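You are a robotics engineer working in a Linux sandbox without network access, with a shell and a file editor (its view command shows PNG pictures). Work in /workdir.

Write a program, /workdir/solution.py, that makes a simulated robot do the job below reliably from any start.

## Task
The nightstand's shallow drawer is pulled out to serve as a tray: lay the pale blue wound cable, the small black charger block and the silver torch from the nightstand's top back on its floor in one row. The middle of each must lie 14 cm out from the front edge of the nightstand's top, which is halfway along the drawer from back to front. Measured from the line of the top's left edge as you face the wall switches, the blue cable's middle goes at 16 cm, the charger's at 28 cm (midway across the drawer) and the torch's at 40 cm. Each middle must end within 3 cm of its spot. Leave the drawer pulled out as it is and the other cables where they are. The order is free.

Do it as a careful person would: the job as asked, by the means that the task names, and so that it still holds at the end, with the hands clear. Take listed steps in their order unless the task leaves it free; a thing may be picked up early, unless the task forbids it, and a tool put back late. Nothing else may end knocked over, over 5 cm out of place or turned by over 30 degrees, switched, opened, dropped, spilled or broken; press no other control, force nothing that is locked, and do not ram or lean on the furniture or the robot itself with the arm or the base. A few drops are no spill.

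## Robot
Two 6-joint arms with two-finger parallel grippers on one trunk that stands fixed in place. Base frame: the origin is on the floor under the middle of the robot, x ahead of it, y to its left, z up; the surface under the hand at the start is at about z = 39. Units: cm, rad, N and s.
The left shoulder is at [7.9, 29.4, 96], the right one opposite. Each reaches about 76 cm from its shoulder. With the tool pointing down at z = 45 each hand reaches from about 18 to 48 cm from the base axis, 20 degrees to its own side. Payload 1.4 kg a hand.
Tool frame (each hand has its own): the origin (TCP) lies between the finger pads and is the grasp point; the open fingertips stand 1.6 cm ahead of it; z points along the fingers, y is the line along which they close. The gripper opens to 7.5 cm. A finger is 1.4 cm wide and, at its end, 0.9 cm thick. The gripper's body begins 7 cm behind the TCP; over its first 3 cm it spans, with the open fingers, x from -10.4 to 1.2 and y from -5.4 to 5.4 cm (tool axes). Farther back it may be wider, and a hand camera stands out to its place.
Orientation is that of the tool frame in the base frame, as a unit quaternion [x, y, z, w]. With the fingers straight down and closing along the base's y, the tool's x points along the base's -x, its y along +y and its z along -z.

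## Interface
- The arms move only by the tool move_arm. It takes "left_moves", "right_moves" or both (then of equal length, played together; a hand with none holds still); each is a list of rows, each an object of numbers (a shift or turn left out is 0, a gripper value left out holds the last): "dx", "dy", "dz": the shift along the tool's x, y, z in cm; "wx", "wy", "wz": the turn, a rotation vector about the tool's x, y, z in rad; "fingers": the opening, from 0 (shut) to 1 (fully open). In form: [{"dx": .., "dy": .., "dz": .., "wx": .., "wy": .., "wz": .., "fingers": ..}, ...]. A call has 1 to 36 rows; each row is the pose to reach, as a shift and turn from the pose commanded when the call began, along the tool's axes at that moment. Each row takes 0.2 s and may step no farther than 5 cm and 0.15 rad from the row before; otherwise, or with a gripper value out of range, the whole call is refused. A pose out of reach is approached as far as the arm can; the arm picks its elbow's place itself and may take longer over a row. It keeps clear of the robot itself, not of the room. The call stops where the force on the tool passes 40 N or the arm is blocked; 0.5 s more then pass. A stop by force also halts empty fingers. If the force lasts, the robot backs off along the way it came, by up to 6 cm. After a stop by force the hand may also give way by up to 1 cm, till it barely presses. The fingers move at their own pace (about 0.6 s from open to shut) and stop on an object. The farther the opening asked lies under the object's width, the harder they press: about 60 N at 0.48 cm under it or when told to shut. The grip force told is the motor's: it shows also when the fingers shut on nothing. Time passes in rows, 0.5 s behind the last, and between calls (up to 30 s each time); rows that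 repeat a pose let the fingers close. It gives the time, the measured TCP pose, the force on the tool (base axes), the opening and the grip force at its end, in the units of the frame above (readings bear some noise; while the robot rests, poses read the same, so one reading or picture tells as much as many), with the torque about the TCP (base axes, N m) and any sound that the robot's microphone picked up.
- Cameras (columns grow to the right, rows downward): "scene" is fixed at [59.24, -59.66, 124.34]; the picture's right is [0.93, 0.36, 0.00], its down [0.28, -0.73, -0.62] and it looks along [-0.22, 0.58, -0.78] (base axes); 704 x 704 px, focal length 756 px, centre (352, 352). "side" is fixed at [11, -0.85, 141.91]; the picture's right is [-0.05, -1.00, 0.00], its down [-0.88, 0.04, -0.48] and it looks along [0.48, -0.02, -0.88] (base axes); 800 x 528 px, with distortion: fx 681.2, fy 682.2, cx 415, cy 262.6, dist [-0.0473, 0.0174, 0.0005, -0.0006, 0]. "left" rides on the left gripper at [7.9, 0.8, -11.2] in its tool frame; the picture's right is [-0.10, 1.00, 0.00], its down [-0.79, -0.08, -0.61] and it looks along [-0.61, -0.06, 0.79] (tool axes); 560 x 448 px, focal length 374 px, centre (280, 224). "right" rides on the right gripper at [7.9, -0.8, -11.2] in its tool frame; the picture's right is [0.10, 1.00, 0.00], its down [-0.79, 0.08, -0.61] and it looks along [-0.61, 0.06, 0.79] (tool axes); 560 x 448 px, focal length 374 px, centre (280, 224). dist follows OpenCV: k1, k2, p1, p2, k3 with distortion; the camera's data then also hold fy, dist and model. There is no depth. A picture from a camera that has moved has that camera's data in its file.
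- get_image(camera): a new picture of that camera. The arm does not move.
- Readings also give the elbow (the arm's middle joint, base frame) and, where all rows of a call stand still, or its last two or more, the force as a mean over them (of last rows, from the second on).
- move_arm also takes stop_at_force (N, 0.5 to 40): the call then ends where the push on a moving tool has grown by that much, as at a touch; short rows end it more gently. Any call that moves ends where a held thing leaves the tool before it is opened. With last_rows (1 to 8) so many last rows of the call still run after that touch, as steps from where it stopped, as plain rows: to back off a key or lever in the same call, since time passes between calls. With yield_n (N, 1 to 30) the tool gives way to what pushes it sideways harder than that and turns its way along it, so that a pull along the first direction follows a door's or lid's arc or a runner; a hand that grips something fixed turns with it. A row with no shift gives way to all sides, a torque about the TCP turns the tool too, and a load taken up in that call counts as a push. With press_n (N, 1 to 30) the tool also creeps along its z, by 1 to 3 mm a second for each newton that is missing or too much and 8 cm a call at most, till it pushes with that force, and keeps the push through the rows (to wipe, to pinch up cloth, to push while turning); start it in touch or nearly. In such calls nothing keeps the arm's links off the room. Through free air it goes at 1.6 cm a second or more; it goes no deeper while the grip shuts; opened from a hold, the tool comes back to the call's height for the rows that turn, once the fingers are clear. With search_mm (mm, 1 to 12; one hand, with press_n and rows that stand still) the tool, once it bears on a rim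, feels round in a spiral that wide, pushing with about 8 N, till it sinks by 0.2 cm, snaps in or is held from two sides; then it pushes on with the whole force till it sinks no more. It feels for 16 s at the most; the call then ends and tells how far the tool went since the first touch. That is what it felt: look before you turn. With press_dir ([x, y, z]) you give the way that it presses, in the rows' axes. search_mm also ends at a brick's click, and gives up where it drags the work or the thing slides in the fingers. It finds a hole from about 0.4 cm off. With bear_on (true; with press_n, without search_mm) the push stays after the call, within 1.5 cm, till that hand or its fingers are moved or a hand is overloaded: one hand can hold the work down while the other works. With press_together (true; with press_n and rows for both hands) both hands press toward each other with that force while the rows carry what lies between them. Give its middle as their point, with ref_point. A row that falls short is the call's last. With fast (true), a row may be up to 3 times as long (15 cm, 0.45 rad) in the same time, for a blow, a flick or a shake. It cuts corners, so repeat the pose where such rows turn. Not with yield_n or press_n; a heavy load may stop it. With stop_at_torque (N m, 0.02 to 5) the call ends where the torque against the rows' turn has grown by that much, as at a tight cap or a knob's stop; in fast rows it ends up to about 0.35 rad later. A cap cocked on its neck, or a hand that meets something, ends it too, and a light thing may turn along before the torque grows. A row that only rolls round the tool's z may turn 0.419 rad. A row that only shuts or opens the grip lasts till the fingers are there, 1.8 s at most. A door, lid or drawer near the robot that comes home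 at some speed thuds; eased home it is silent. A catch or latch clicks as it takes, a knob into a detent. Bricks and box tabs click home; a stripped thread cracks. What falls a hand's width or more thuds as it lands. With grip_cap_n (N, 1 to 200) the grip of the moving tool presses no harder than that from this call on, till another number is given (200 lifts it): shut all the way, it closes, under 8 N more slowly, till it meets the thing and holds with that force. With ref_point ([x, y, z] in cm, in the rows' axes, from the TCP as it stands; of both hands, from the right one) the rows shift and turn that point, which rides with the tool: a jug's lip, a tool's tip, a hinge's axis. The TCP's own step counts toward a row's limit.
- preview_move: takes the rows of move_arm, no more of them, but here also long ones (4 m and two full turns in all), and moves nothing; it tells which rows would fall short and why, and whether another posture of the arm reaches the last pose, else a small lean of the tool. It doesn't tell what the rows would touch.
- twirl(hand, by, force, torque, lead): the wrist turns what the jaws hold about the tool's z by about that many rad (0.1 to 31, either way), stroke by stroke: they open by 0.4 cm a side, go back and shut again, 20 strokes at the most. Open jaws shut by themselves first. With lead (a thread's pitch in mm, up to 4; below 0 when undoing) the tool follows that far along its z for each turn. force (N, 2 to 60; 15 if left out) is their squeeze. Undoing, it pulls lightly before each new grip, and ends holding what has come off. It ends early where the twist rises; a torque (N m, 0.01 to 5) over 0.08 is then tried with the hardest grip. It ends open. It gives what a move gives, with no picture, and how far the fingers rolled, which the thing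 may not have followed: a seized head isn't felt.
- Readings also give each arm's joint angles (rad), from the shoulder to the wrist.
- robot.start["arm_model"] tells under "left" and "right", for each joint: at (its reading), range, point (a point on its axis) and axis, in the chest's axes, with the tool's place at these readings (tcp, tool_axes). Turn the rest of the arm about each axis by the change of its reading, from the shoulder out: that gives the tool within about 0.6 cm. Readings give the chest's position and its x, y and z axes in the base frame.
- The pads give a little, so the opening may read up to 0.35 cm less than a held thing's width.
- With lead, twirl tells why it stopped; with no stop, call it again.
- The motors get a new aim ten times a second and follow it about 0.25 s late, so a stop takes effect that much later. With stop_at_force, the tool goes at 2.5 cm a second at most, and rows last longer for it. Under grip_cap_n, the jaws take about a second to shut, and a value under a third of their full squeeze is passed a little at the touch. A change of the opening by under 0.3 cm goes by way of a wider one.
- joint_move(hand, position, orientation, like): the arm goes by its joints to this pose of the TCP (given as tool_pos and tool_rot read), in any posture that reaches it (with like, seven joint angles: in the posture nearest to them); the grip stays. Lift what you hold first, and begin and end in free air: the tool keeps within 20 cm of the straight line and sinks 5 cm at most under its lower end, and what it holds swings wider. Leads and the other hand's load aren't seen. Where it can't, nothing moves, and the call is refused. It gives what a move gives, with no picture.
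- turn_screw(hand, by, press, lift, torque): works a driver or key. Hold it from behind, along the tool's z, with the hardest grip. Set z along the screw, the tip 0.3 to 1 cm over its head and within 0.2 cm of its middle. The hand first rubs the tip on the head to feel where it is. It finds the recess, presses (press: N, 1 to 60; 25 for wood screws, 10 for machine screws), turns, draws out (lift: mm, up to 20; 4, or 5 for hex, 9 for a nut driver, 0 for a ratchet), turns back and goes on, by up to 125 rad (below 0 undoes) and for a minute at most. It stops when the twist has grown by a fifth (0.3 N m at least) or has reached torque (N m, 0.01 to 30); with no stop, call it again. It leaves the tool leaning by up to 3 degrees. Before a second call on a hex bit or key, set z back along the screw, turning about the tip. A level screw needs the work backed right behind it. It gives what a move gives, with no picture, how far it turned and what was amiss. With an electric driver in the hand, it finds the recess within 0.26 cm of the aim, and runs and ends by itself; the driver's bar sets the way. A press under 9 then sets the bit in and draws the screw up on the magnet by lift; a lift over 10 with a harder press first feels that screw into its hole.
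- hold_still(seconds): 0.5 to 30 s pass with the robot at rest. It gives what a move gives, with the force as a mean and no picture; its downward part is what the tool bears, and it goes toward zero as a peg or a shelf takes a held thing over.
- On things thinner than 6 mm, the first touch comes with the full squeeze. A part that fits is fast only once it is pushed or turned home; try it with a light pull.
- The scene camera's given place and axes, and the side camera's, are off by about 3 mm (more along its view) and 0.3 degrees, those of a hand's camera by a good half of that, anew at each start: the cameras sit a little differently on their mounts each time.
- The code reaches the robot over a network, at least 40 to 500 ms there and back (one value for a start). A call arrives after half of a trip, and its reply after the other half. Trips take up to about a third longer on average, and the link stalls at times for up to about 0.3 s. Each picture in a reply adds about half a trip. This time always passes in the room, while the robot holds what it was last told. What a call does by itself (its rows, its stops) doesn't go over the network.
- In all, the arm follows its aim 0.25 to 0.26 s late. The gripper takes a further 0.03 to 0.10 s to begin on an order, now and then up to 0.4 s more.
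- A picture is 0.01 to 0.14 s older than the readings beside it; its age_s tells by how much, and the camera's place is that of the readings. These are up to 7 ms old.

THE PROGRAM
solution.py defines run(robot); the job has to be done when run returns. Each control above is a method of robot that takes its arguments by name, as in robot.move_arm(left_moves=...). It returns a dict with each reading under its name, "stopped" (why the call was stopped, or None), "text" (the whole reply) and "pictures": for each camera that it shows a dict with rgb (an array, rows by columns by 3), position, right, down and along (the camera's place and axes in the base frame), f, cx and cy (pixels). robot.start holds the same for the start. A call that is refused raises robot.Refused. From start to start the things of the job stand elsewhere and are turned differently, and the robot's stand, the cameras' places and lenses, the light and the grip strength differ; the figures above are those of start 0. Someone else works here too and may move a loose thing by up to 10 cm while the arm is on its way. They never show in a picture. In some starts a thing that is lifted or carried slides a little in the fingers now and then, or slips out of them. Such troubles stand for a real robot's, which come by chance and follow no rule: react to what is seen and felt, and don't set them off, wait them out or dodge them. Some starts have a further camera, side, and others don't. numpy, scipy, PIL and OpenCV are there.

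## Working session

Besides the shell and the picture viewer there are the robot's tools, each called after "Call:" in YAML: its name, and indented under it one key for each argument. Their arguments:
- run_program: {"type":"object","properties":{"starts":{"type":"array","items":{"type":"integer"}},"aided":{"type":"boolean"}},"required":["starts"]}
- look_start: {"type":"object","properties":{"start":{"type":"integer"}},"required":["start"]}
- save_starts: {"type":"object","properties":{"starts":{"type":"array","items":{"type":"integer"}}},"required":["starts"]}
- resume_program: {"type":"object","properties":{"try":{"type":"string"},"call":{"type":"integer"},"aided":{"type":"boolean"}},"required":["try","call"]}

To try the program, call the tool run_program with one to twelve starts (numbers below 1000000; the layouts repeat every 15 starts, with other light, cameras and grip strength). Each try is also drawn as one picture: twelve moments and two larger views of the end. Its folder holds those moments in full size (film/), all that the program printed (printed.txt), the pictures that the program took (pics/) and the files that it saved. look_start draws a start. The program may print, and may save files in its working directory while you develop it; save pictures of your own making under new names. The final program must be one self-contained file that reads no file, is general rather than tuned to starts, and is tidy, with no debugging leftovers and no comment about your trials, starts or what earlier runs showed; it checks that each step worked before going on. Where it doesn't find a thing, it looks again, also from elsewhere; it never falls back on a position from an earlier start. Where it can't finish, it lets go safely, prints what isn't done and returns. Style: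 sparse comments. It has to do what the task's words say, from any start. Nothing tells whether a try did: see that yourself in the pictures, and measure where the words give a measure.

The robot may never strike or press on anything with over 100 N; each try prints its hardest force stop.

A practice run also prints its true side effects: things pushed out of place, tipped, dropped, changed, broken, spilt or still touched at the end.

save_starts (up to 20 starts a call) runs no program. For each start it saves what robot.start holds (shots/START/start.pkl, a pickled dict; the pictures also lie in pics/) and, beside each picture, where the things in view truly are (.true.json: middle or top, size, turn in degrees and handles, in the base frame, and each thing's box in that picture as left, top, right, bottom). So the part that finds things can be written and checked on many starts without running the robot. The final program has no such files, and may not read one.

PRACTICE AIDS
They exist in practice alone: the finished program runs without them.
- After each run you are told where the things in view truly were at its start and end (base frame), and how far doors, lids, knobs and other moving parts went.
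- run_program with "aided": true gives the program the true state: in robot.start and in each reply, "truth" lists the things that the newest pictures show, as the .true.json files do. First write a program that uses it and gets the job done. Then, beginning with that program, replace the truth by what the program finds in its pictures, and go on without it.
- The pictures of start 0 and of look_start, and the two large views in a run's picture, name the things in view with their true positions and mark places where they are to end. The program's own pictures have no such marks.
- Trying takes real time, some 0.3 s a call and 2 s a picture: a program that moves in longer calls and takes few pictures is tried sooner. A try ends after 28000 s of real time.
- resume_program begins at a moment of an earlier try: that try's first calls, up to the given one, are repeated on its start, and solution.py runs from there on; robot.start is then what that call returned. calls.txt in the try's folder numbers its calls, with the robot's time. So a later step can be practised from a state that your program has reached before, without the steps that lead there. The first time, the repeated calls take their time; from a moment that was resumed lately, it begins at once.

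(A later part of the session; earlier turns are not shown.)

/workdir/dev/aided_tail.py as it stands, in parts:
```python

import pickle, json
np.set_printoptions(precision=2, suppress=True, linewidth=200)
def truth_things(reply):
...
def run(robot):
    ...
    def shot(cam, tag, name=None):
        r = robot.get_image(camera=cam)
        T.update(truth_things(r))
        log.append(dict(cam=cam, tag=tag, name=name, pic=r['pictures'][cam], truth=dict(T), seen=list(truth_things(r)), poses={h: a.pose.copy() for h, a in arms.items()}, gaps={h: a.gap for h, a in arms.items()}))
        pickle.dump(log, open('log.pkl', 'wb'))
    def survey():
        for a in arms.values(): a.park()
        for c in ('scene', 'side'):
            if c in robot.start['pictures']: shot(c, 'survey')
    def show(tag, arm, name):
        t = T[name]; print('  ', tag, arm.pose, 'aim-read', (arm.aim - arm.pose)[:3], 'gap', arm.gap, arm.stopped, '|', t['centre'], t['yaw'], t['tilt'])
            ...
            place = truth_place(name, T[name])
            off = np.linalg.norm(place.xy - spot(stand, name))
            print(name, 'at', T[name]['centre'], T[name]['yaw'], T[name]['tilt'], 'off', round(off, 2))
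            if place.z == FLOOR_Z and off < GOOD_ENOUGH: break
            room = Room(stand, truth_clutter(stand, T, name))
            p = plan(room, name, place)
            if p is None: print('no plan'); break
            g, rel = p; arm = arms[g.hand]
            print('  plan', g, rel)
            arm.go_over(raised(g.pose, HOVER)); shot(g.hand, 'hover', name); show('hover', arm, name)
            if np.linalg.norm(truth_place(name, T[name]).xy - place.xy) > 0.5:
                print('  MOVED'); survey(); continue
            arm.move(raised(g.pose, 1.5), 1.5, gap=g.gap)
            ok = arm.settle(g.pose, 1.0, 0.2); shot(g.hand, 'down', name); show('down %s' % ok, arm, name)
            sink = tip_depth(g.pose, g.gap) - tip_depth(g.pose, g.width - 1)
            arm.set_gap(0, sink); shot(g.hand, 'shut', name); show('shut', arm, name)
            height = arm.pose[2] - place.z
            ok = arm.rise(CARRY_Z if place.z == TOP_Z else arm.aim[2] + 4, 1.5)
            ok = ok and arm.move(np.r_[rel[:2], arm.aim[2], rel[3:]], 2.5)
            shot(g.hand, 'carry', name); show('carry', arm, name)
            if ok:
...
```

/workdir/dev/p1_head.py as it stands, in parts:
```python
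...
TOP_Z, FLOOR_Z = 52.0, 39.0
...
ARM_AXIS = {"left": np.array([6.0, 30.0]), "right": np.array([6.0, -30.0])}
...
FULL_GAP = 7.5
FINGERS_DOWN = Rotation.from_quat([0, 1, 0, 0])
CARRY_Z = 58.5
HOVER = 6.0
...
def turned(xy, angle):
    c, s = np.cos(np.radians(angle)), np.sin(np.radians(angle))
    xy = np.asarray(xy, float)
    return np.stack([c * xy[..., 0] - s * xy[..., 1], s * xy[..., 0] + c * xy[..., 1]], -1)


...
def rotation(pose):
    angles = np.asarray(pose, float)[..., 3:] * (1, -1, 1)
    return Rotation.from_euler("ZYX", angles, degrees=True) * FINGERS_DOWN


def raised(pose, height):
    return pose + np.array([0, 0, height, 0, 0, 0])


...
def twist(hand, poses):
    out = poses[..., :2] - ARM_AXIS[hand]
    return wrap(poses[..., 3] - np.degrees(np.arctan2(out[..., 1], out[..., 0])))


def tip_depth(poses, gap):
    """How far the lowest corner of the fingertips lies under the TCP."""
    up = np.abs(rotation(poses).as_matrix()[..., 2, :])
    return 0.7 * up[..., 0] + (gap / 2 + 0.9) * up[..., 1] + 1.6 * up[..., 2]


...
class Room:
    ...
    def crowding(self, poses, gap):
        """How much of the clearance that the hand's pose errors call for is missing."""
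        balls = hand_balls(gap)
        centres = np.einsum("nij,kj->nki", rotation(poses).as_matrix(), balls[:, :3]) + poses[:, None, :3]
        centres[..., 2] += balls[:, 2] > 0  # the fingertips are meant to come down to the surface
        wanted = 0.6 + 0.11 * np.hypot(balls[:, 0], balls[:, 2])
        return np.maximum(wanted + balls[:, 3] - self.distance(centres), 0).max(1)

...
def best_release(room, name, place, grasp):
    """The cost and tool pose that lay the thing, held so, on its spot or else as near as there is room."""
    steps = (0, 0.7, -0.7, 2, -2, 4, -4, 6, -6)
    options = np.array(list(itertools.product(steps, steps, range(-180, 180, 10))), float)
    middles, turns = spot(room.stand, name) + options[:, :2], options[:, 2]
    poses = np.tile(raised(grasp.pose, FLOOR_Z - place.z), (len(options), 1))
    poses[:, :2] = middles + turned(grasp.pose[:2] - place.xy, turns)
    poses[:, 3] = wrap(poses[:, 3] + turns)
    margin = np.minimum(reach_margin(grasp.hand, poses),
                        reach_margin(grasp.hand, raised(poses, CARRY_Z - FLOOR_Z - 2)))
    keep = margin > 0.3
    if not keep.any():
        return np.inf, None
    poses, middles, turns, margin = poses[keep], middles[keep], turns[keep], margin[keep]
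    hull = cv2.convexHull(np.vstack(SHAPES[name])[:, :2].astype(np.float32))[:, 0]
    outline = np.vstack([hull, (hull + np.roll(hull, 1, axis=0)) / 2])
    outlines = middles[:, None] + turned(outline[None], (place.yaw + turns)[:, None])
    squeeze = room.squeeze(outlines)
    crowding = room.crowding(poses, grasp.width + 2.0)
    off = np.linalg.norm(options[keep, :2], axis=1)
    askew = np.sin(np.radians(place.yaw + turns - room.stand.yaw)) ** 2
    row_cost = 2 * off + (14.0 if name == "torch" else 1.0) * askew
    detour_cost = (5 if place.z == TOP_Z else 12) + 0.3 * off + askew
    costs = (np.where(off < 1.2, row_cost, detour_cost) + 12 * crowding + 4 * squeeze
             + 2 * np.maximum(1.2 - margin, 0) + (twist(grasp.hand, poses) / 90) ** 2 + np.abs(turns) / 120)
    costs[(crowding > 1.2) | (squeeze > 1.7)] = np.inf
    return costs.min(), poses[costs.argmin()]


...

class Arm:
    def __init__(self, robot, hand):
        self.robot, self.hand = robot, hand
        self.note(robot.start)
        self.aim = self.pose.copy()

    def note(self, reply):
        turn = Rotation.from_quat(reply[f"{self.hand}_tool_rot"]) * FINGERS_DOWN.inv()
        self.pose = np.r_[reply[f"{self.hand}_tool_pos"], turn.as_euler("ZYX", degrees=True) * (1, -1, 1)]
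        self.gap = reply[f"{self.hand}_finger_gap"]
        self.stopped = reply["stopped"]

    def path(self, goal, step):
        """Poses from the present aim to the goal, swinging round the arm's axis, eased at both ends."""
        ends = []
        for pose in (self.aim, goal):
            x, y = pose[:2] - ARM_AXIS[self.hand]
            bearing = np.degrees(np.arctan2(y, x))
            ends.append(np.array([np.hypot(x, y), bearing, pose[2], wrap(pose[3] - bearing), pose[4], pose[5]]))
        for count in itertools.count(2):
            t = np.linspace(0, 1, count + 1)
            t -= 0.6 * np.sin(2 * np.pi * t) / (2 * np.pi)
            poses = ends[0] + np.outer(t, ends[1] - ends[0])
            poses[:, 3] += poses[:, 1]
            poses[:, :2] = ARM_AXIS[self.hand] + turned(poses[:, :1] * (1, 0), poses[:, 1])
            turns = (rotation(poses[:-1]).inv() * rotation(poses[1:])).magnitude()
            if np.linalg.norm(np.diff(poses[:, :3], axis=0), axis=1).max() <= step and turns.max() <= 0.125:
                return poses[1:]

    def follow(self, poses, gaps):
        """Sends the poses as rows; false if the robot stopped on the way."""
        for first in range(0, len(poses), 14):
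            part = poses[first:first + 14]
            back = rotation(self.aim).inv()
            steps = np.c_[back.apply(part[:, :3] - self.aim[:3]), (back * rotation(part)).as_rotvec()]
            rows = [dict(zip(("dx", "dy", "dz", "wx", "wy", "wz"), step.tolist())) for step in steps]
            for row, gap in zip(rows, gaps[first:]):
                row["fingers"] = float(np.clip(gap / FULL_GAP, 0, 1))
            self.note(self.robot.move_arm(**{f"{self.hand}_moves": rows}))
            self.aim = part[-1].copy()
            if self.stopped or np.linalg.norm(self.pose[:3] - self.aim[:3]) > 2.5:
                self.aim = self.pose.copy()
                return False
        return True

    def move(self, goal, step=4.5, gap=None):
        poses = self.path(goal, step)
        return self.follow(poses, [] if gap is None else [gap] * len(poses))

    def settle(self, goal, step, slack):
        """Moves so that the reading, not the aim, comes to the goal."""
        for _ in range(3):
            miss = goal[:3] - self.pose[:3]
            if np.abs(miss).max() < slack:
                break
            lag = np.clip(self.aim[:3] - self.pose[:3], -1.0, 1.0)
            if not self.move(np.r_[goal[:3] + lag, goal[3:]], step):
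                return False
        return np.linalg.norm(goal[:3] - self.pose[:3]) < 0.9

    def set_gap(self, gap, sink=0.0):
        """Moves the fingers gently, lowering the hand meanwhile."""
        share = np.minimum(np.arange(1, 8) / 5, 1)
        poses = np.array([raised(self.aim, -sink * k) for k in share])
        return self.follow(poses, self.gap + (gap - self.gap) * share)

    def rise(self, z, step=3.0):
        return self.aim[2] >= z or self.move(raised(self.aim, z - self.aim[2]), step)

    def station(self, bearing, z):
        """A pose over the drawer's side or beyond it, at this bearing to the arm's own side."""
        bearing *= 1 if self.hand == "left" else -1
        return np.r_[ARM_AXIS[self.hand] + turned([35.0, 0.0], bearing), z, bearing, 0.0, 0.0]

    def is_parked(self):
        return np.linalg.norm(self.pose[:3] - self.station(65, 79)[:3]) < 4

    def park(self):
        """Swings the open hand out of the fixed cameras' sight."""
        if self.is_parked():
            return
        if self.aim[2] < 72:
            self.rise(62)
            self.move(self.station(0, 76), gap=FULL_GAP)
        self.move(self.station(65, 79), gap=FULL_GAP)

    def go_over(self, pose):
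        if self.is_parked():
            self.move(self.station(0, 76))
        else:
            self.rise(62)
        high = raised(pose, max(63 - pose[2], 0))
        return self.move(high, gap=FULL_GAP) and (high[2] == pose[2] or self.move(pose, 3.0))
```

View /workdir/runs/003_start0/film.png

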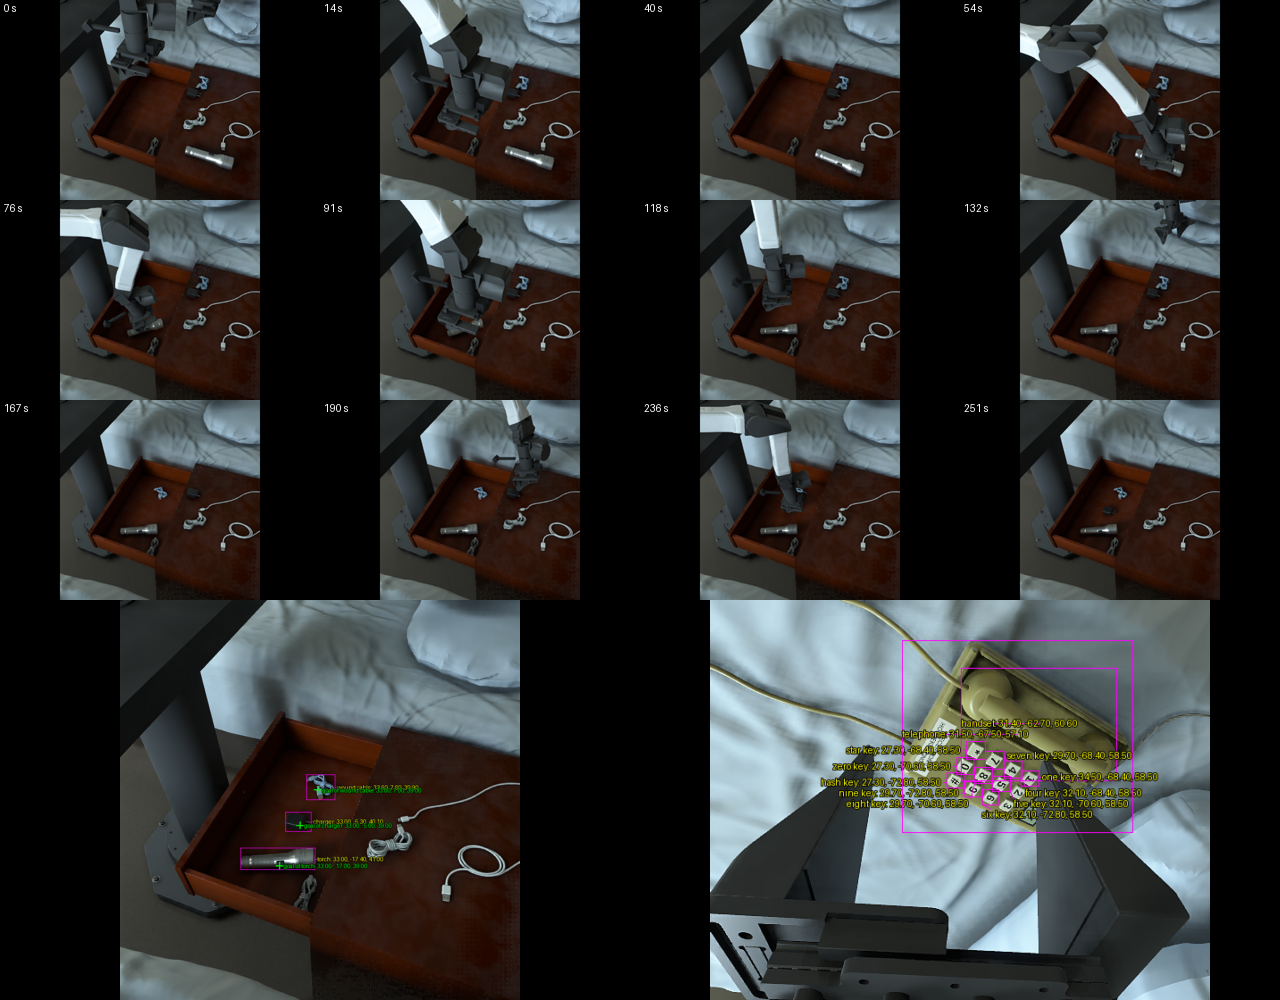

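```bash
cd /workdir/dev; python3 - <<'E'
s=open('p1_head.py').read()
a=s.index('class Arm:')
s=s[:a]
s=s.replace("crowding = room.crowding(poses, grasp.width + 2.0)","crowding = room.crowding(poses, grasp.gap)")
open('p1_head.py','w').write(s)
open('p3_arm.py','w').write('''class Arm:
    """One arm. Its aim is the pose last commanded, its pose the one read."""

    def __init__(self, robot, hand):
        self.robot, self.hand = robot, hand
        self.note(robot.start)
        self.aim = self.pose.copy()
        self.parked = False

    def note(self, reply):
        turn = Rotation.from_quat(reply[f"{self.hand}_tool_rot"]) * FINGERS_DOWN.inv()
        self.pose = np.r_[reply[f"{self.hand}_tool_pos"], turn.as_euler("ZYX", degrees=True) * (1, -1, 1)]
        self.gap = reply[f"{self.hand}_finger_gap"]
        self.joints = reply[f"{self.hand}_joint angles"]
        self.stopped = reply["stopped"]

    def path(self, goal, step):
        """Poses from the aim to the goal, swinging round the arm's axis, eased at both ends."""
        ends = []
        for pose in (self.aim, goal):
            x, y = pose[:2] - ARM_AXIS[self.hand]
            ends.append(np.r_[np.hypot(x, y), np.degrees(np.arctan2(y, x)), pose[2], twist(self.hand, pose), pose[4:]])
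        for count in itertools.count(2):
            t = np.linspace(0, 1, count + 1)
            t -= 0.6 * np.sin(2 * np.pi * t) / (2 * np.pi)
            poses = ends[0] + np.outer(t, ends[1] - ends[0])
            poses[:, 3] += poses[:, 1]
            poses[:, :2] = ARM_AXIS[self.hand] + turned(poses[:, :1] * (1, 0), poses[:, 1])
            turns = (rotation(poses[:-1]).inv() * rotation(poses[1:])).magnitude()
            if np.linalg.norm(np.diff(poses[:, :3], axis=0), axis=1).max() <= step and turns.max() <= 0.11:
                return poses[1:]

    def follow(self, poses, gaps):
        """Sends the poses as rows; false if the robot stopped on the way."""
        self.parked = False
        for first in range(0, len(poses), 22):
            part = poses[first:first + 22]
            back = rotation(self.aim).inv()
            steps = np.c_[back.apply(part[:, :3] - self.aim[:3]), (back * rotation(part)).as_rotvec()]
            rows = [dict(zip(("dx", "dy", "dz", "wx", "wy", "wz"), step.tolist())) for step in steps]
            for row, gap in zip(rows, gaps[first:]):
                row["fingers"] = float(np.clip(gap / FULL_GAP, 0, 1))
            self.note(self.robot.move_arm(**{f"{self.hand}_moves": rows}))
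            if self.stopped:
                print(f"The {self.hand} arm was stopped: {self.stopped}")
                self.aim = self.pose.copy()
                return False
            self.aim = part[-1].copy()
        return True

    def move(self, goal, step=4.5, gap=None):
        poses = self.path(goal, step)
        return self.follow(poses, [] if gap is None else [gap] * len(poses))

    def correct(self, goal, step=1.0):
        """Moves on by what the reading still lacks of the goal."""
        lag = np.clip(self.aim[:3] - self.pose[:3], -2.5, 2.5)
        return self.move(np.r_[goal[:3] + lag, goal[3:]], step)

    def touch_down(self, goal, gap=None):
        """Comes down over the goal in small steps till the hand lags at a touch, and eases off.

        Gives the height of the touch over the goal, or None if the arm was stopped.
        """
        if not self.move(raised(goal, 2.6), 2.0, gap):
            return None
        lag = self.pose[2] - self.aim[2]
        for height in (1.7, 1.1, 0.7, 0.3, -0.1, -0.5, -0.9):
            step = self.pose[2] - goal[2] - height
            if step < 0.2:
                continue
            target = raised(self.aim, -min(step, 1.0))
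            if height > 0.5:
                target[:2] += np.clip(0.8 * (goal[:2] - self.pose[:2]), -0.8, 0.8)
            before = self.pose[2], self.aim[2]
            if not self.move(target, 0.5):
                return None
            sunk, asked = before[0] - self.pose[2], before[1] - self.aim[2]
            DEBUG and print("     step", self.pose[:3] - goal[:3], (self.pose - self.aim)[:3], round(asked, 2), round(sunk, 2))
            if sunk < 0.4 * asked and self.pose[2] - self.aim[2] > lag + 0.2:
                self.move(raised(self.aim, self.pose[2] - self.aim[2] - lag))
                break
            lag = self.pose[2] - self.aim[2] if sunk > 0.85 * asked else lag
        return self.pose[2] - goal[2]

    def set_gap(self, gap, sink=0.0):
        """Moves the fingers gently, lowering the hand meanwhile."""
        share = np.minimum(np.arange(1, 9) / 6, 1)
        poses = np.array([raised(self.aim, -sink * k) for k in share])
        return self.follow(poses, self.gap + (gap - self.gap) * share)

    def rise(self, z, step=3.0):
        return self.aim[2] >= z or self.move(raised(self.aim, z - self.aim[2]), step)

    def station(self, bearing):
        bearing *= 1 if self.hand == "left" else -1
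        return np.r_[ARM_AXIS[self.hand] + turned([32.0, 0.0], bearing), 83.0, bearing, 0.0, 0.0]

    def swing(self, bearing):
        """Goes by the joints, which also makes the aim known again after a stop."""
        goal = self.station(bearing)
        self.note(self.robot.joint_move(hand=self.hand, position=goal[:3].tolist(),
                                        orientation=rotation(goal).as_quat().tolist(), like=list(self.joints)))
        self.aim = self.pose.copy() if self.stopped else goal
        return not self.stopped

    def park(self):
        """Swings the open hand out of the fixed cameras' sight."""
        if not self.parked:
            self.rise(63.0)
            self.move(self.station(0), gap=FULL_GAP)
            self.parked = self.swing(65)

    def go_over(self, pose):
        if not (self.swing(0) if self.parked else self.rise(63.0)):
            return False
        high = raised(pose, max(63 - pose[2], 1.0))
        return self.move(high, gap=FULL_GAP) and self.move(pose, 3.0)

''')
t=open('aided_tail.py').read()
a=t.index("            arm.move(raised(g.pose, 1.5)")
t=t[:a]+'''            h = arm.touch_down(g.pose, g.gap); shot(g.hand, 'down', name); show('down %s' % h, arm, name)
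            if h is None or h > 1.2: survey(); continue
            sink = tip_depth(g.pose, g.gap) - tip_depth(g.pose, g.width - 1)
            arm.set_gap(0, sink); shot(g.hand, 'shut', name); show('shut', arm, name)
            z = CARRY_Z if place.z == TOP_Z else arm.pose[2] + 3
            ok = arm.rise(z + 1, 1.5); show('lift', arm, name)
            if ok and arm.pose[2] < z - 0.3: ok = arm.rise(arm.aim[2] + z - arm.pose[2], 1.5)
            ok = ok and arm.move(np.r_[rel[:2], arm.aim[2], rel[3:]], 2.5)
            shot(g.hand, 'carry', name); show('carry', arm, name)
            if ok:
                h = arm.touch_down(raised(rel, -sink)); shot(g.hand, 'set', name); show('set %s' % h, arm, name)
            arm.set_gap(g.gap, -sink); shot(g.hand, 'open', name); show('open', arm, name)
            arm.rise(arm.aim[2] + 4, 1.5)
            survey()
'''
t=t.replace("import pickle, json","import pickle, json\nDEBUG=True")
t=t.replace("print('  plan', g, rel)","print('  plan', g.hand, g.pose, round(g.gap,1), rel)")
t=t.replace("arm.go_over(raised(g.pose, HOVER)); shot","if not arm.go_over(raised(g.pose, HOVER)): survey(); continue\n            shot")
open('aided_tail.py','w').write(t)
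E
cat p1_head.py p3_arm.py aided_tail.py > ../solution.py; python3 -c "
import sys; sys.path.insert(0,'..'); import solution"
```

```text
(no output)
```

Call:
run_program:
  starts: [3,14,6]
  aided: true

```text
start 3: the program ran to its end; ended at 180 s after 146 calls; force stops 0; side effects: none; picture: runs/004_start3/film.png
truly, at the start (base frame, cm): charger middle [51.7, 7.0, 53.1], turned -90.0 degrees; nightstand drawer top [33.0, 0.0, 39.0], turned -90.0 degrees; torch middle [69.7, -25.2, 54.2], turned 0.0 degrees; wound cable middle [50.9, 16.3, 52.9], turned 28.0 degrees; small plug middle [56.8, 0.4, 52.3], turned 123.0 degrees; wound cable middle [55.4, -7.1, 53.4], turned -139.0 degrees; nightstand drawer middle [35.0, 0.0, 41.9], slid to 30.0 (shut 0.0, open 30.0); charging cable middle [75.0, 2.9, 52.3]; wound cable middle [41.8, -17.9, 40.1], turned -90.0 degrees
truly, at the end (base frame, cm): charger middle [33.4, 0.7, 40.1], turned -131.0 degrees; nightstand drawer top [33.0, 0.0, 39.0], turned -90.0 degrees; torch middle [34.3, -12.7, 41.2], turned 28.0 degrees; wound cable middle [33.3, 13.3, 39.9], turned 7.0 degrees; handset middle [31.4, -57.7, 60.6], turned -90.0 degrees; star key middle [27.3, -63.4, 58.5], slid to -0.0 (shut 0.0, open 0.2); zero key middle [27.3, -65.6, 58.5], slid to -0.0 (shut 0.0, open 0.2); seven key middle [29.7, -63.4, 58.5], slid to -0.0 (shut 0.0, open 0.2); hash key middle [27.3, -67.8, 58.5], slid to -0.0 (shut 0.0, open 0.2); eight key middle [29.7, -65.6, 58.5], slid to -0.0 (shut 0.0, open 0.2); four key middle [32.1, -63.4, 58.5], slid to -0.0 (shut 0.0, open 0.2); nine key middle [29.7, -67.8, 58.5], slid to -0.0 (shut 0.0, open 0.2); five key middle [32.1, -65.6, 58.5], slid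 to -0.0 (shut 0.0, open 0.2); six key middle [32.1, -67.8, 58.5], slid to -0.0 (shut 0.0, open 0.2); one key middle [34.5, -63.4, 58.5], slid to -0.0 (shut 0.0, open 0.2); telephone middle [31.5, -62.5, 57.1], turned -90.0 degrees
truly, parts that move: nightstand drawer slides from 0 (shut) to 300 (open) mm: 300 at the start, 300 to 300 on the way, 300 at the end; one key slides from 0 (shut) to 2 (open) mm: -0 at the start, -0 to -0 on the way, -0 at the end; four key slides from 0 (shut) to 2 (open) mm: -0 at the start, -0 to -0 on the way, -0 at the end; seven key slides from 0 (shut) to 2 (open) mm: -0 at the start, -0 to -0 on the way, -0 at the end; star key slides from 0 (shut) to 2 (open) mm: -0 at the start, -0 to -0 on the way, -0 at the end; two key slides from 0 (shut) to 2 (open) mm: -0 at the start, -0 to -0 on the way, -0 at the end; five key slides from 0 (shut) to 2 (open) mm: -0 at the start, -0 to -0 on the way, -0 at the end; eight key slides from 0 (shut) to 2 (open) mm: -0 at the start, -0 to -0 on the way, -0 at the end
.41] gap 3.56 None | [32.7, 13.3, 58.3] 3.0 12
     step [-0.12  0.14  1.96] [ 0.23 -0.03  0.36] 1.0 0.94
     step [ 0.13 -0.1   1.04] [ 0.38 -0.16  0.29] 0.86 0.92
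     step [ 0.03 -0.01  0.76] [ 0.38 -0.15  0.35] 0.34 0.28
     step [-0.05  0.08  0.25] [ 0.3  -0.06  0.29] 0.46 0.51
     step [ 0.04 -0.03 -0.08] [ 0.39 -0.17  0.31] 0.35 0.33
     step [ 0.09 -0.04 -0.28] [ 0.44 -0.18  0.52] 0.42 0.2
     step [ 0.11 -0.09 -0.28] [ 0.46 -0.23  1.14] 0.62 0.0
   set -0.27492053687014817 [33.06 12.91 40.63 -1.83  5.05 -0.15] aim-read [-0.48  0.23 -0.32] gap 3.54 None | [33.3, 13.0, 39.9] 2.0 11
   open [33.11 14.54 40.92 -2.1   4.87  3.53] aim-read [-0.53 -1.4  -0.61] gap 7.18 None | [33.3, 13.3, 39.9] 7.0 10
cable at [33.3, 13.3, 39.9] 7.0 10 off 1.33
charger at [51.7, 7.0, 53.1] -90.0 90 off 19.97
  plan left [50.9   7.   53.98  0.   15.    0.  ] 6.8 [ 32.39   0.51  40.98 -40.    15.     0.  ]
   hover [50.75  6.98 60.44 -0.07 14.59 -0.34] aim-read [ 0.15  0.02 -0.46] gap 7.47 None | [51.7, 7.0, 53.1] -90.0 90
     step [ 0.23 -0.11  2.14] [ 0.29 -0.25  0.54] 1.0 0.94
     step [-0.28  0.09  1.03] [-0.04 -0.13  0.43] 1.0 1.11
     step [ 0.28 -0.1   0.76] [ 0.3  -0.25  0.5 ] 0.33 0.27
     step [ 0.28 -0.09  0.27] [ 0.3  -0.24  0.47] 0.46 0.49
     step [ 0.18 -0.08 -0.14] [ 0.2  -0.23  0.43] 0.37 0.41
     step [ 0.19 -0.09 -0.17] [ 0.21 -0.24  0.77] 0.36 0.03
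   down -0.13665465363426677 [51.1   6.88 53.84  0.05 15.06 -0.35] aim-read [-0.22  0.27 -0.46] gap 6.81 None | [51.7, 7.0, 53.1] -90.0 90
   shut [51.1   6.86 53.84  0.06 15.06 -0.47] aim-read [-0.22  0.29 -0.46] gap 3.46 None | [51.7, 7.1, 53.2] -90.0 90
   lift [50.26  7.32 58.6  -0.13 13.89  0.13] aim-read [ 0.62 -0.17  0.9 ] gap 3.46 None | [51.7, 7.1, 53.2] -90.0 90
   carry [ 32.09   1.05  58.93 -39.71  13.84   0.23] aim-read [ 0.3  -0.54  0.57] gap 3.46 None | [32.8, 1.3, 57.7] -130.0 92
     step [ 0.06 -0.02  1.95] [ 0.31 -0.14  0.35] 1.0 1.0
     step [-0.03  0.03  1.01] [ 0.27 -0.11  0.27] 0.85 0.94
     step [ 0.12 -0.08  0.71] [ 0.4  -0.2   0.28] 0.31 0.3
     step [ 0.08 -0.11  0.47] [ 0.36 -0.23  0.45] 0.41 0.24
     step [ 0.1  -0.17  0.39] [ 0.38 -0.29  0.95] 0.57 0.08
   set 0.47334534636573267 [ 32.5    0.33  41.45 -39.86  15.05  -0.04] aim-read [-0.39  0.3  -0.36] gap 3.46 None | [33.5, 0.6, 40.4] -131.0 93
   open [ 32.38   0.41  41.36 -39.87  15.26   0.04] aim-read [-0.27  0.22 -0.27] gap 6.77 None | [33.4, 0.7, 40.1] -131.0 90
charger at [33.4, 0.7, 40.1] -131.0 90 off 0.81

start 14: the program ran to its end; ended at 463 s after 355 calls; force stops 0; side effects: none; picture: runs/004_start14/film.png
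truly, at the start (base frame, cm): charger middle [61.7, 7.0, 53.1], turned -90.0 degrees; nightstand drawer top [43.0, 0.0, 39.0], turned -90.0 degrees; torch middle [67.7, -22.6, 54.2], turned 0.0 degrees; wound cable middle [60.5, 15.8, 52.9], turned -83.0 degrees; nightstand drawer middle [45.0, 0.0, 41.9], slid to 30.0 (shut 0.0, open 30.0); wound cable middle [65.4, -7.1, 53.4], turned -139.0 degrees; handset middle [41.4, -57.7, 60.6], turned -90.0 degrees; small plug middle [66.8, 0.3, 52.3], turned 123.0 degrees
truly, at the end (base frame, cm): charger middle [44.8, 0.3, 40.1], turned -146.0 degrees; nightstand drawer top [43.3, 0.0, 39.0], turned -90.0 degrees; torch middle [44.0, -12.3, 41.2], turned 21.0 degrees; wound cable middle [43.1, 12.8, 39.9], turned -144.0 degrees; handset cord middle [17.2, -63.3, 55.9]; star key middle [37.3, -63.4, 58.5], slid to -0.0 (shut 0.0, open 0.2); zero key middle [37.3, -65.6, 58.5], slid to -0.0 (shut 0.0, open 0.2); handset middle [41.4, -57.7, 60.6], turned -90.0 degrees; seven key middle [39.7, -63.4, 58.5], slid to -0.0 (shut 0.0, open 0.2); eight key middle [39.7, -65.6, 58.5], slid to -0.0 (shut 0.0, open 0.2); four key middle [42.1, -63.4, 58.5], slid to -0.0 (shut 0.0, open 0.2); five key middle [42.1, -65.6, 58.5], slid to -0.0 (shut 0.0, open 0.2); telephone middle [41.5, -62.5, 57.1], turned -90.0 degrees; six key middle [42.1, -67.8, 58.5], slid to -0.0 (shut 0.0, open 0.2); one key middle [44.5, -63.4, 58.5], slid to -0.0 (shut 0.0, open 0.2); two key middle [44.5, -65.6, 58.5], slid to -0.0 (shut 0.0, open 0.2)
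truly, parts that move: nightstand drawer slides from 0 (shut) to 300 (open) mm: 300 at the start, 296.8 to 300 on the way, 297.2 at the end; night light switch turns from -4 (shut) to 4 (open) degrees: -4.5 at the start, -4.5 to -4.5 on the way, -4.5 at the end; window bed lamp switch turns from -4 (shut) to 4 (open) degrees: -4.5 at the start, -4.5 to -4.5 on the way, -4.5 at the end; wall bed lamp switch turns from -4 (shut) to 4 (open) degrees: -4.5 at the start, -4.5 to -4.5 on the way, -4.5 at the end; hall light switch turns from -4 (shut) to 4 (open) degrees: 4.5 at the start, 4.5 to 4.5 on the way, 4.5 at the end; room light switch turns from -4 (shut) to 4 (open) degrees: 4.5 at the start, 4.5 to 4.5 on the way, 4.5 at the end; nightstand drawer ring turns from 0 (shut) to 100 (open) degrees: 0.1 at the start, 0.1 to 0.1 on the way, 0.1 at the end; star key slides from 0 (shut) to 2 (open) mm: -0 at the start, -0 to -0 on the way, -0 at the end
88] [0.14 0.02 0.28] 1.0 1.03
     step [ 0.12 -0.16  1.14] [ 0.31 -0.16  0.33] 0.78 0.74
     step [-0.03  0.03  0.76] [ 0.25 -0.09  0.39] 0.44 0.38
     step [ 0.42 -0.34  0.74] [ 0.7  -0.46  0.84] 0.46 0.02
   set 0.7843593539449003 [ 42.89   0.22  41.77 -47.15  31.54  -0.04] aim-read [-0.72  0.49 -0.43] gap 3.5 None | [44.8, 0.5, 40.2] -142.0 91
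   open [ 43.24   0.59  41.89 -47.22  31.55   1.16] aim-read [-1.07  0.12 -0.55] gap 6.76 None | [44.8, 0.5, 40.1] -142.0 90
charger at [44.7, 0.5, 40.1] -142.0 90 off 1.77
  plan left [ 44.21   1.13  40.99 -52.    30.     0.  ] 6.8 [ 42.51   0.63  40.99 -52.    30.     0.  ]
   hover [ 44.64   0.85  47.62 -51.79  30.6    0.17] aim-read [-0.43  0.28 -0.63] gap 7.49 None | [44.7, 0.5, 40.1] -142.0 90
     step [-0.1   0.05  2.07] [ 0.24 -0.17  0.47] 1.0 1.08
     step [ 0.03 -0.13  1.04] [ 0.29 -0.31  0.42] 0.97 1.03
     step [ 0.11 -0.07  0.74] [ 0.4  -0.35  0.46] 0.34 0.3
     step [ 0.16 -0.13  0.66] [ 0.45 -0.41  0.83] 0.44 0.08
   down 0.7043593539448949 [ 44.41   0.96  41.69 -51.85  30.19  -0.03] aim-read [-0.49  0.45 -0.5 ] gap 6.79 None | [44.7, 0.5, 40.1] -142.0 90
   shut [ 44.37   0.87  41.66 -51.91  30.74  -0.39] aim-read [-0.45  0.54 -0.47] gap 3.51 None | [45.8, 1.1, 40.2] -145.0 90
   lift [ 43.2    1.78  44.9  -51.6   28.95  -0.82] aim-read [ 0.72 -0.37  0.76] gap 3.51 None | [45.8, 1.1, 40.2] -145.0 90
   carry [ 41.61   1.31  44.74 -51.87  28.48  -0.58] aim-read [ 0.9  -0.68  0.92] gap 3.51 None | [43.1, 1.7, 43.1] -145.0 88
     step [-0.04  0.07  2.07] [ 0.17 -0.19  0.47] 1.0 1.15
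     step [-0.07  0.08  1.01] [ 0.11 -0.13  0.39] 0.97 1.06
     step [ 0.19 -0.12  0.76] [ 0.32 -0.27  0.45] 0.31 0.25
     step [ 0.67 -0.48  0.72] [ 0.8  -0.63  0.88] 0.46 0.04
   set 0.7843593539449003 [ 43.19   0.06  41.77 -52.25  31.67   0.28] aim-read [-0.81  0.72 -0.45] gap 3.51 None | [44.7, 0.4, 40.2] -145.0 91
   open [ 43.55   0.43  41.87 -52.13  31.89   1.15] aim-read [-1.17  0.35 -0.55] gap 6.79 None | [44.7, 0.4, 40.1] -145.0 90
charger at [44.7, 0.4, 40.1] -145.0 90 off 1.75
  plan left [ 44.24   1.06  41.46 -55.    25.     7.  ] 6.8 [ 42.54   0.66  41.46 -55.    25.     7.  ]
   hover [ 44.49   0.83  48.15 -54.64  25.74   7.29] aim-read [-0.25  0.23 -0.69] gap 7.52 None | [44.7, 0.4, 40.1] -145.0 90
     step [ 0.5  -0.45  2.73] [ 0.68 -0.7   1.13] 1.0 0.28
   down 2.809943646624994 [ 44.72   0.64  44.27 -55.01  26.4    7.34] aim-read [-0.66  0.67 -0.49] gap 6.78 None | [44.9, 0.2, 40.2] -145.0 90

start 6: the program ran to its end; ended at 475 s after 306 calls; force stops 0; side effects: none; picture: runs/004_start6/film.png
truly, at the start (base frame, cm): charger middle [56.7, 2.0, 53.1], turned -90.0 degrees; nightstand drawer top [38.0, -5.0, 39.0], turned -90.0 degrees; torch middle [67.4, -30.6, 54.2], turned 0.0 degrees; wound cable middle [58.7, 12.4, 52.9], turned 166.0 degrees; wound cable middle [60.4, -12.1, 53.4], turned -139.0 degrees; small plug middle [61.8, -4.7, 52.3], turned 123.0 degrees; nightstand drawer middle [40.0, -5.0, 41.9], slid to 30.0 (shut 0.0, open 30.0)
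truly, at the end (base frame, cm): charger middle [37.8, -5.9, 40.1], turned -83.0 degrees; nightstand drawer top [38.5, -5.0, 39.0], turned -90.0 degrees; torch middle [39.0, -17.0, 41.2], turned 27.0 degrees; wound cable middle [42.4, 8.0, 39.9], turned -19.0 degrees; handset middle [36.4, -62.7, 60.6], turned -90.0 degrees; star key middle [32.3, -68.4, 58.5], slid to -0.0 (shut 0.0, open 0.2); handset cord middle [12.2, -68.3, 55.9]; zero key middle [32.3, -70.6, 58.5], slid to -0.0 (shut 0.0, open 0.2); seven key middle [34.7, -68.4, 58.5], slid to -0.0 (shut 0.0, open 0.2); hash key middle [32.3, -72.8, 58.5], slid to -0.0 (shut 0.0, open 0.2); eight key middle [34.7, -70.6, 58.5], slid to -0.0 (shut 0.0, open 0.2); four key middle [37.1, -68.4, 58.5], slid to -0.0 (shut 0.0, open 0.2); nine key middle [34.7, -72.8, 58.5], slid to -0.0 (shut 0.0, open 0.2); five key middle [37.1, -70.6, 58.5], slid to -0.0 (shut 0.0, open 0.2); telephone middle [36.5, -67.5, 57.1], turned -90.0 degrees; six key middle [37.1, -72.8, 58.5], slid to -0.0 (shut 0.0, open 0.2)
truly, parts that move: nightstand drawer slides from 0 (shut) to 300 (open) mm: 300 at the start, 295.1 to 300 on the way, 295.1 at the end; night light switch turns from -4 (shut) to 4 (open) degrees: -4.5 at the start, -4.5 to -4.5 on the way, -4.5 at the end; window bed lamp switch turns from -4 (shut) to 4 (open) degrees: -4.5 at the start, -4.5 to -4.5 on the way, -4.5 at the end; wall bed lamp switch turns from -4 (shut) to 4 (open) degrees: -4.5 at the start, -4.5 to -4.5 on the way, -4.5 at the end; room light switch turns from -4 (shut) to 4 (open) degrees: 4.5 at the start, 4.5 to 4.5 on the way, 4.5 at the end; please clean switch turns from -4 (shut) to 4 (open) degrees: -4.5 at the start, -4.5 to -4.5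 on the way, -4.5 at the end; hall light switch turns from -4 (shut) to 4 (open) degrees: 4.5 at the start, 4.5 to 4.5 on the way, 4.5 at the end; star key slides from 0 (shut) to 2 (open) mm: -0 at the start, -0 to -0 on the way, -0 at the end
e | [40.5, -2.9, 40.2] -144.0 90
   carry [ 37.97  -4.84  45.97 -50.24  25.89   0.02] aim-read [-0.48  0.45 -0.58] gap 3.48 None | [40.4, -5.1, 44.7] -144.0 90
     step [ 0.07 -0.12  1.92] [ 0.17 -0.17  0.32] 1.0 0.98
     step [-0.01  0.03  1.04] [ 0.15 -0.11  0.27] 0.82 0.88
     step [ 0.04 -0.05  0.71] [ 0.2  -0.17  0.28] 0.34 0.33
     step [ 0.22 -0.25  0.46] [ 0.38 -0.37  0.45] 0.41 0.25
     step [ 0.51 -0.64  0.44] [ 0.67 -0.76  0.99] 0.56 0.02
   set 0.5340747575228733 [ 38.02  -5.07  41.53 -50.23  26.69  -0.  ] aim-read [-0.69  0.8  -0.37] gap 3.48 None | [40.5, -5.1, 40.2] -144.0 91
   open [ 38.11  -5.02  41.54 -50.17  26.86   0.19] aim-read [-0.78  0.75 -0.38] gap 6.83 None | [40.5, -5.1, 40.1] -144.0 90
charger at [40.5, -5.1, 40.1] -144.0 90 off 2.5
  plan right [ 40.03  -4.45  41.42 -54.     5.     7.  ] 6.8 [37.2  -5.08 41.42  6.    5.    7.  ]
   hover [ 40.41  -4.34  47.97 -54.21   4.71   7.43] aim-read [-0.38 -0.11 -0.55] gap 7.48 None | [40.5, -5.1, 40.1] -144.0 90
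     step [-0.05  0.06  2.06] [0.3  0.31 0.46] 1.0 1.16
     step [0.09 0.06 1.04] [0.4  0.36 0.41] 0.96 1.02
     step [0.02 0.03 0.71] [0.4  0.38 0.42] 0.34 0.33
     step [-0.06  0.    0.33] [0.32 0.35 0.46] 0.41 0.38
     step [-0.08  0.02 -0.13] [0.3  0.37 0.43] 0.43 0.46
     step [ 0.02  0.03 -0.27] [0.4  0.38 0.67] 0.37 0.14
   down -0.2150838152942356 [ 40.09  -4.42  41.2  -54.12   4.92   7.54] aim-read [-0.44 -0.38 -0.48] gap 6.81 None | [40.5, -5.1, 40.1] -144.0 90
   shut [ 39.92  -4.5   41.06 -53.93   4.78   6.81] aim-read [-0.27 -0.3  -0.6 ] gap 3.49 None | [40.3, -5.2, 40.4] -143.0 90
   lift [ 39.14  -5.14  44.51 -53.89   4.69   5.99] aim-read [0.51 0.34 0.55] gap 3.49 None | [40.3, -5.2, 40.4] -143.0 90
   carry [37.67 -5.03 45.39  5.75  5.65  7.08] aim-read [-0.47 -0.05 -0.33] gap 3.49 None | [38.1, -5.8, 44.7] -84.0 91
     step [ 0.01 -0.11  1.9 ] [ 0.35 -0.09  0.3 ] 1.0 1.09
     step [0.2  0.07 1.13] [0.55 0.01 0.33] 0.8 0.77
     step [-0.01  0.06  0.71] [0.5  0.06 0.34] 0.43 0.42
     step [-0.04  0.04  0.25] [0.47 0.04 0.29] 0.41 0.46
     step [ 0.06  0.12 -0.  ] [0.57 0.12 0.39] 0.35 0.25
     step [ 0.07  0.13 -0.05] [0.58 0.13 0.84] 0.5 0.05
   set -0.0001320683979670889 [37.3  -4.93 41.16  5.99  5.42  6.95] aim-read [-0.61 -0.15 -0.34] gap 3.48 None | [37.8, -5.7, 40.4] -83.0 91
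   open [36.98 -4.63 41.26  5.75  5.33  7.55] aim-read [-0.29 -0.45 -0.18] gap 6.86 None | [37.8, -5.9, 40.1] -83.0 90
charger at [37.8, -5.9, 40.1] -83.0 90 off 0.92
```

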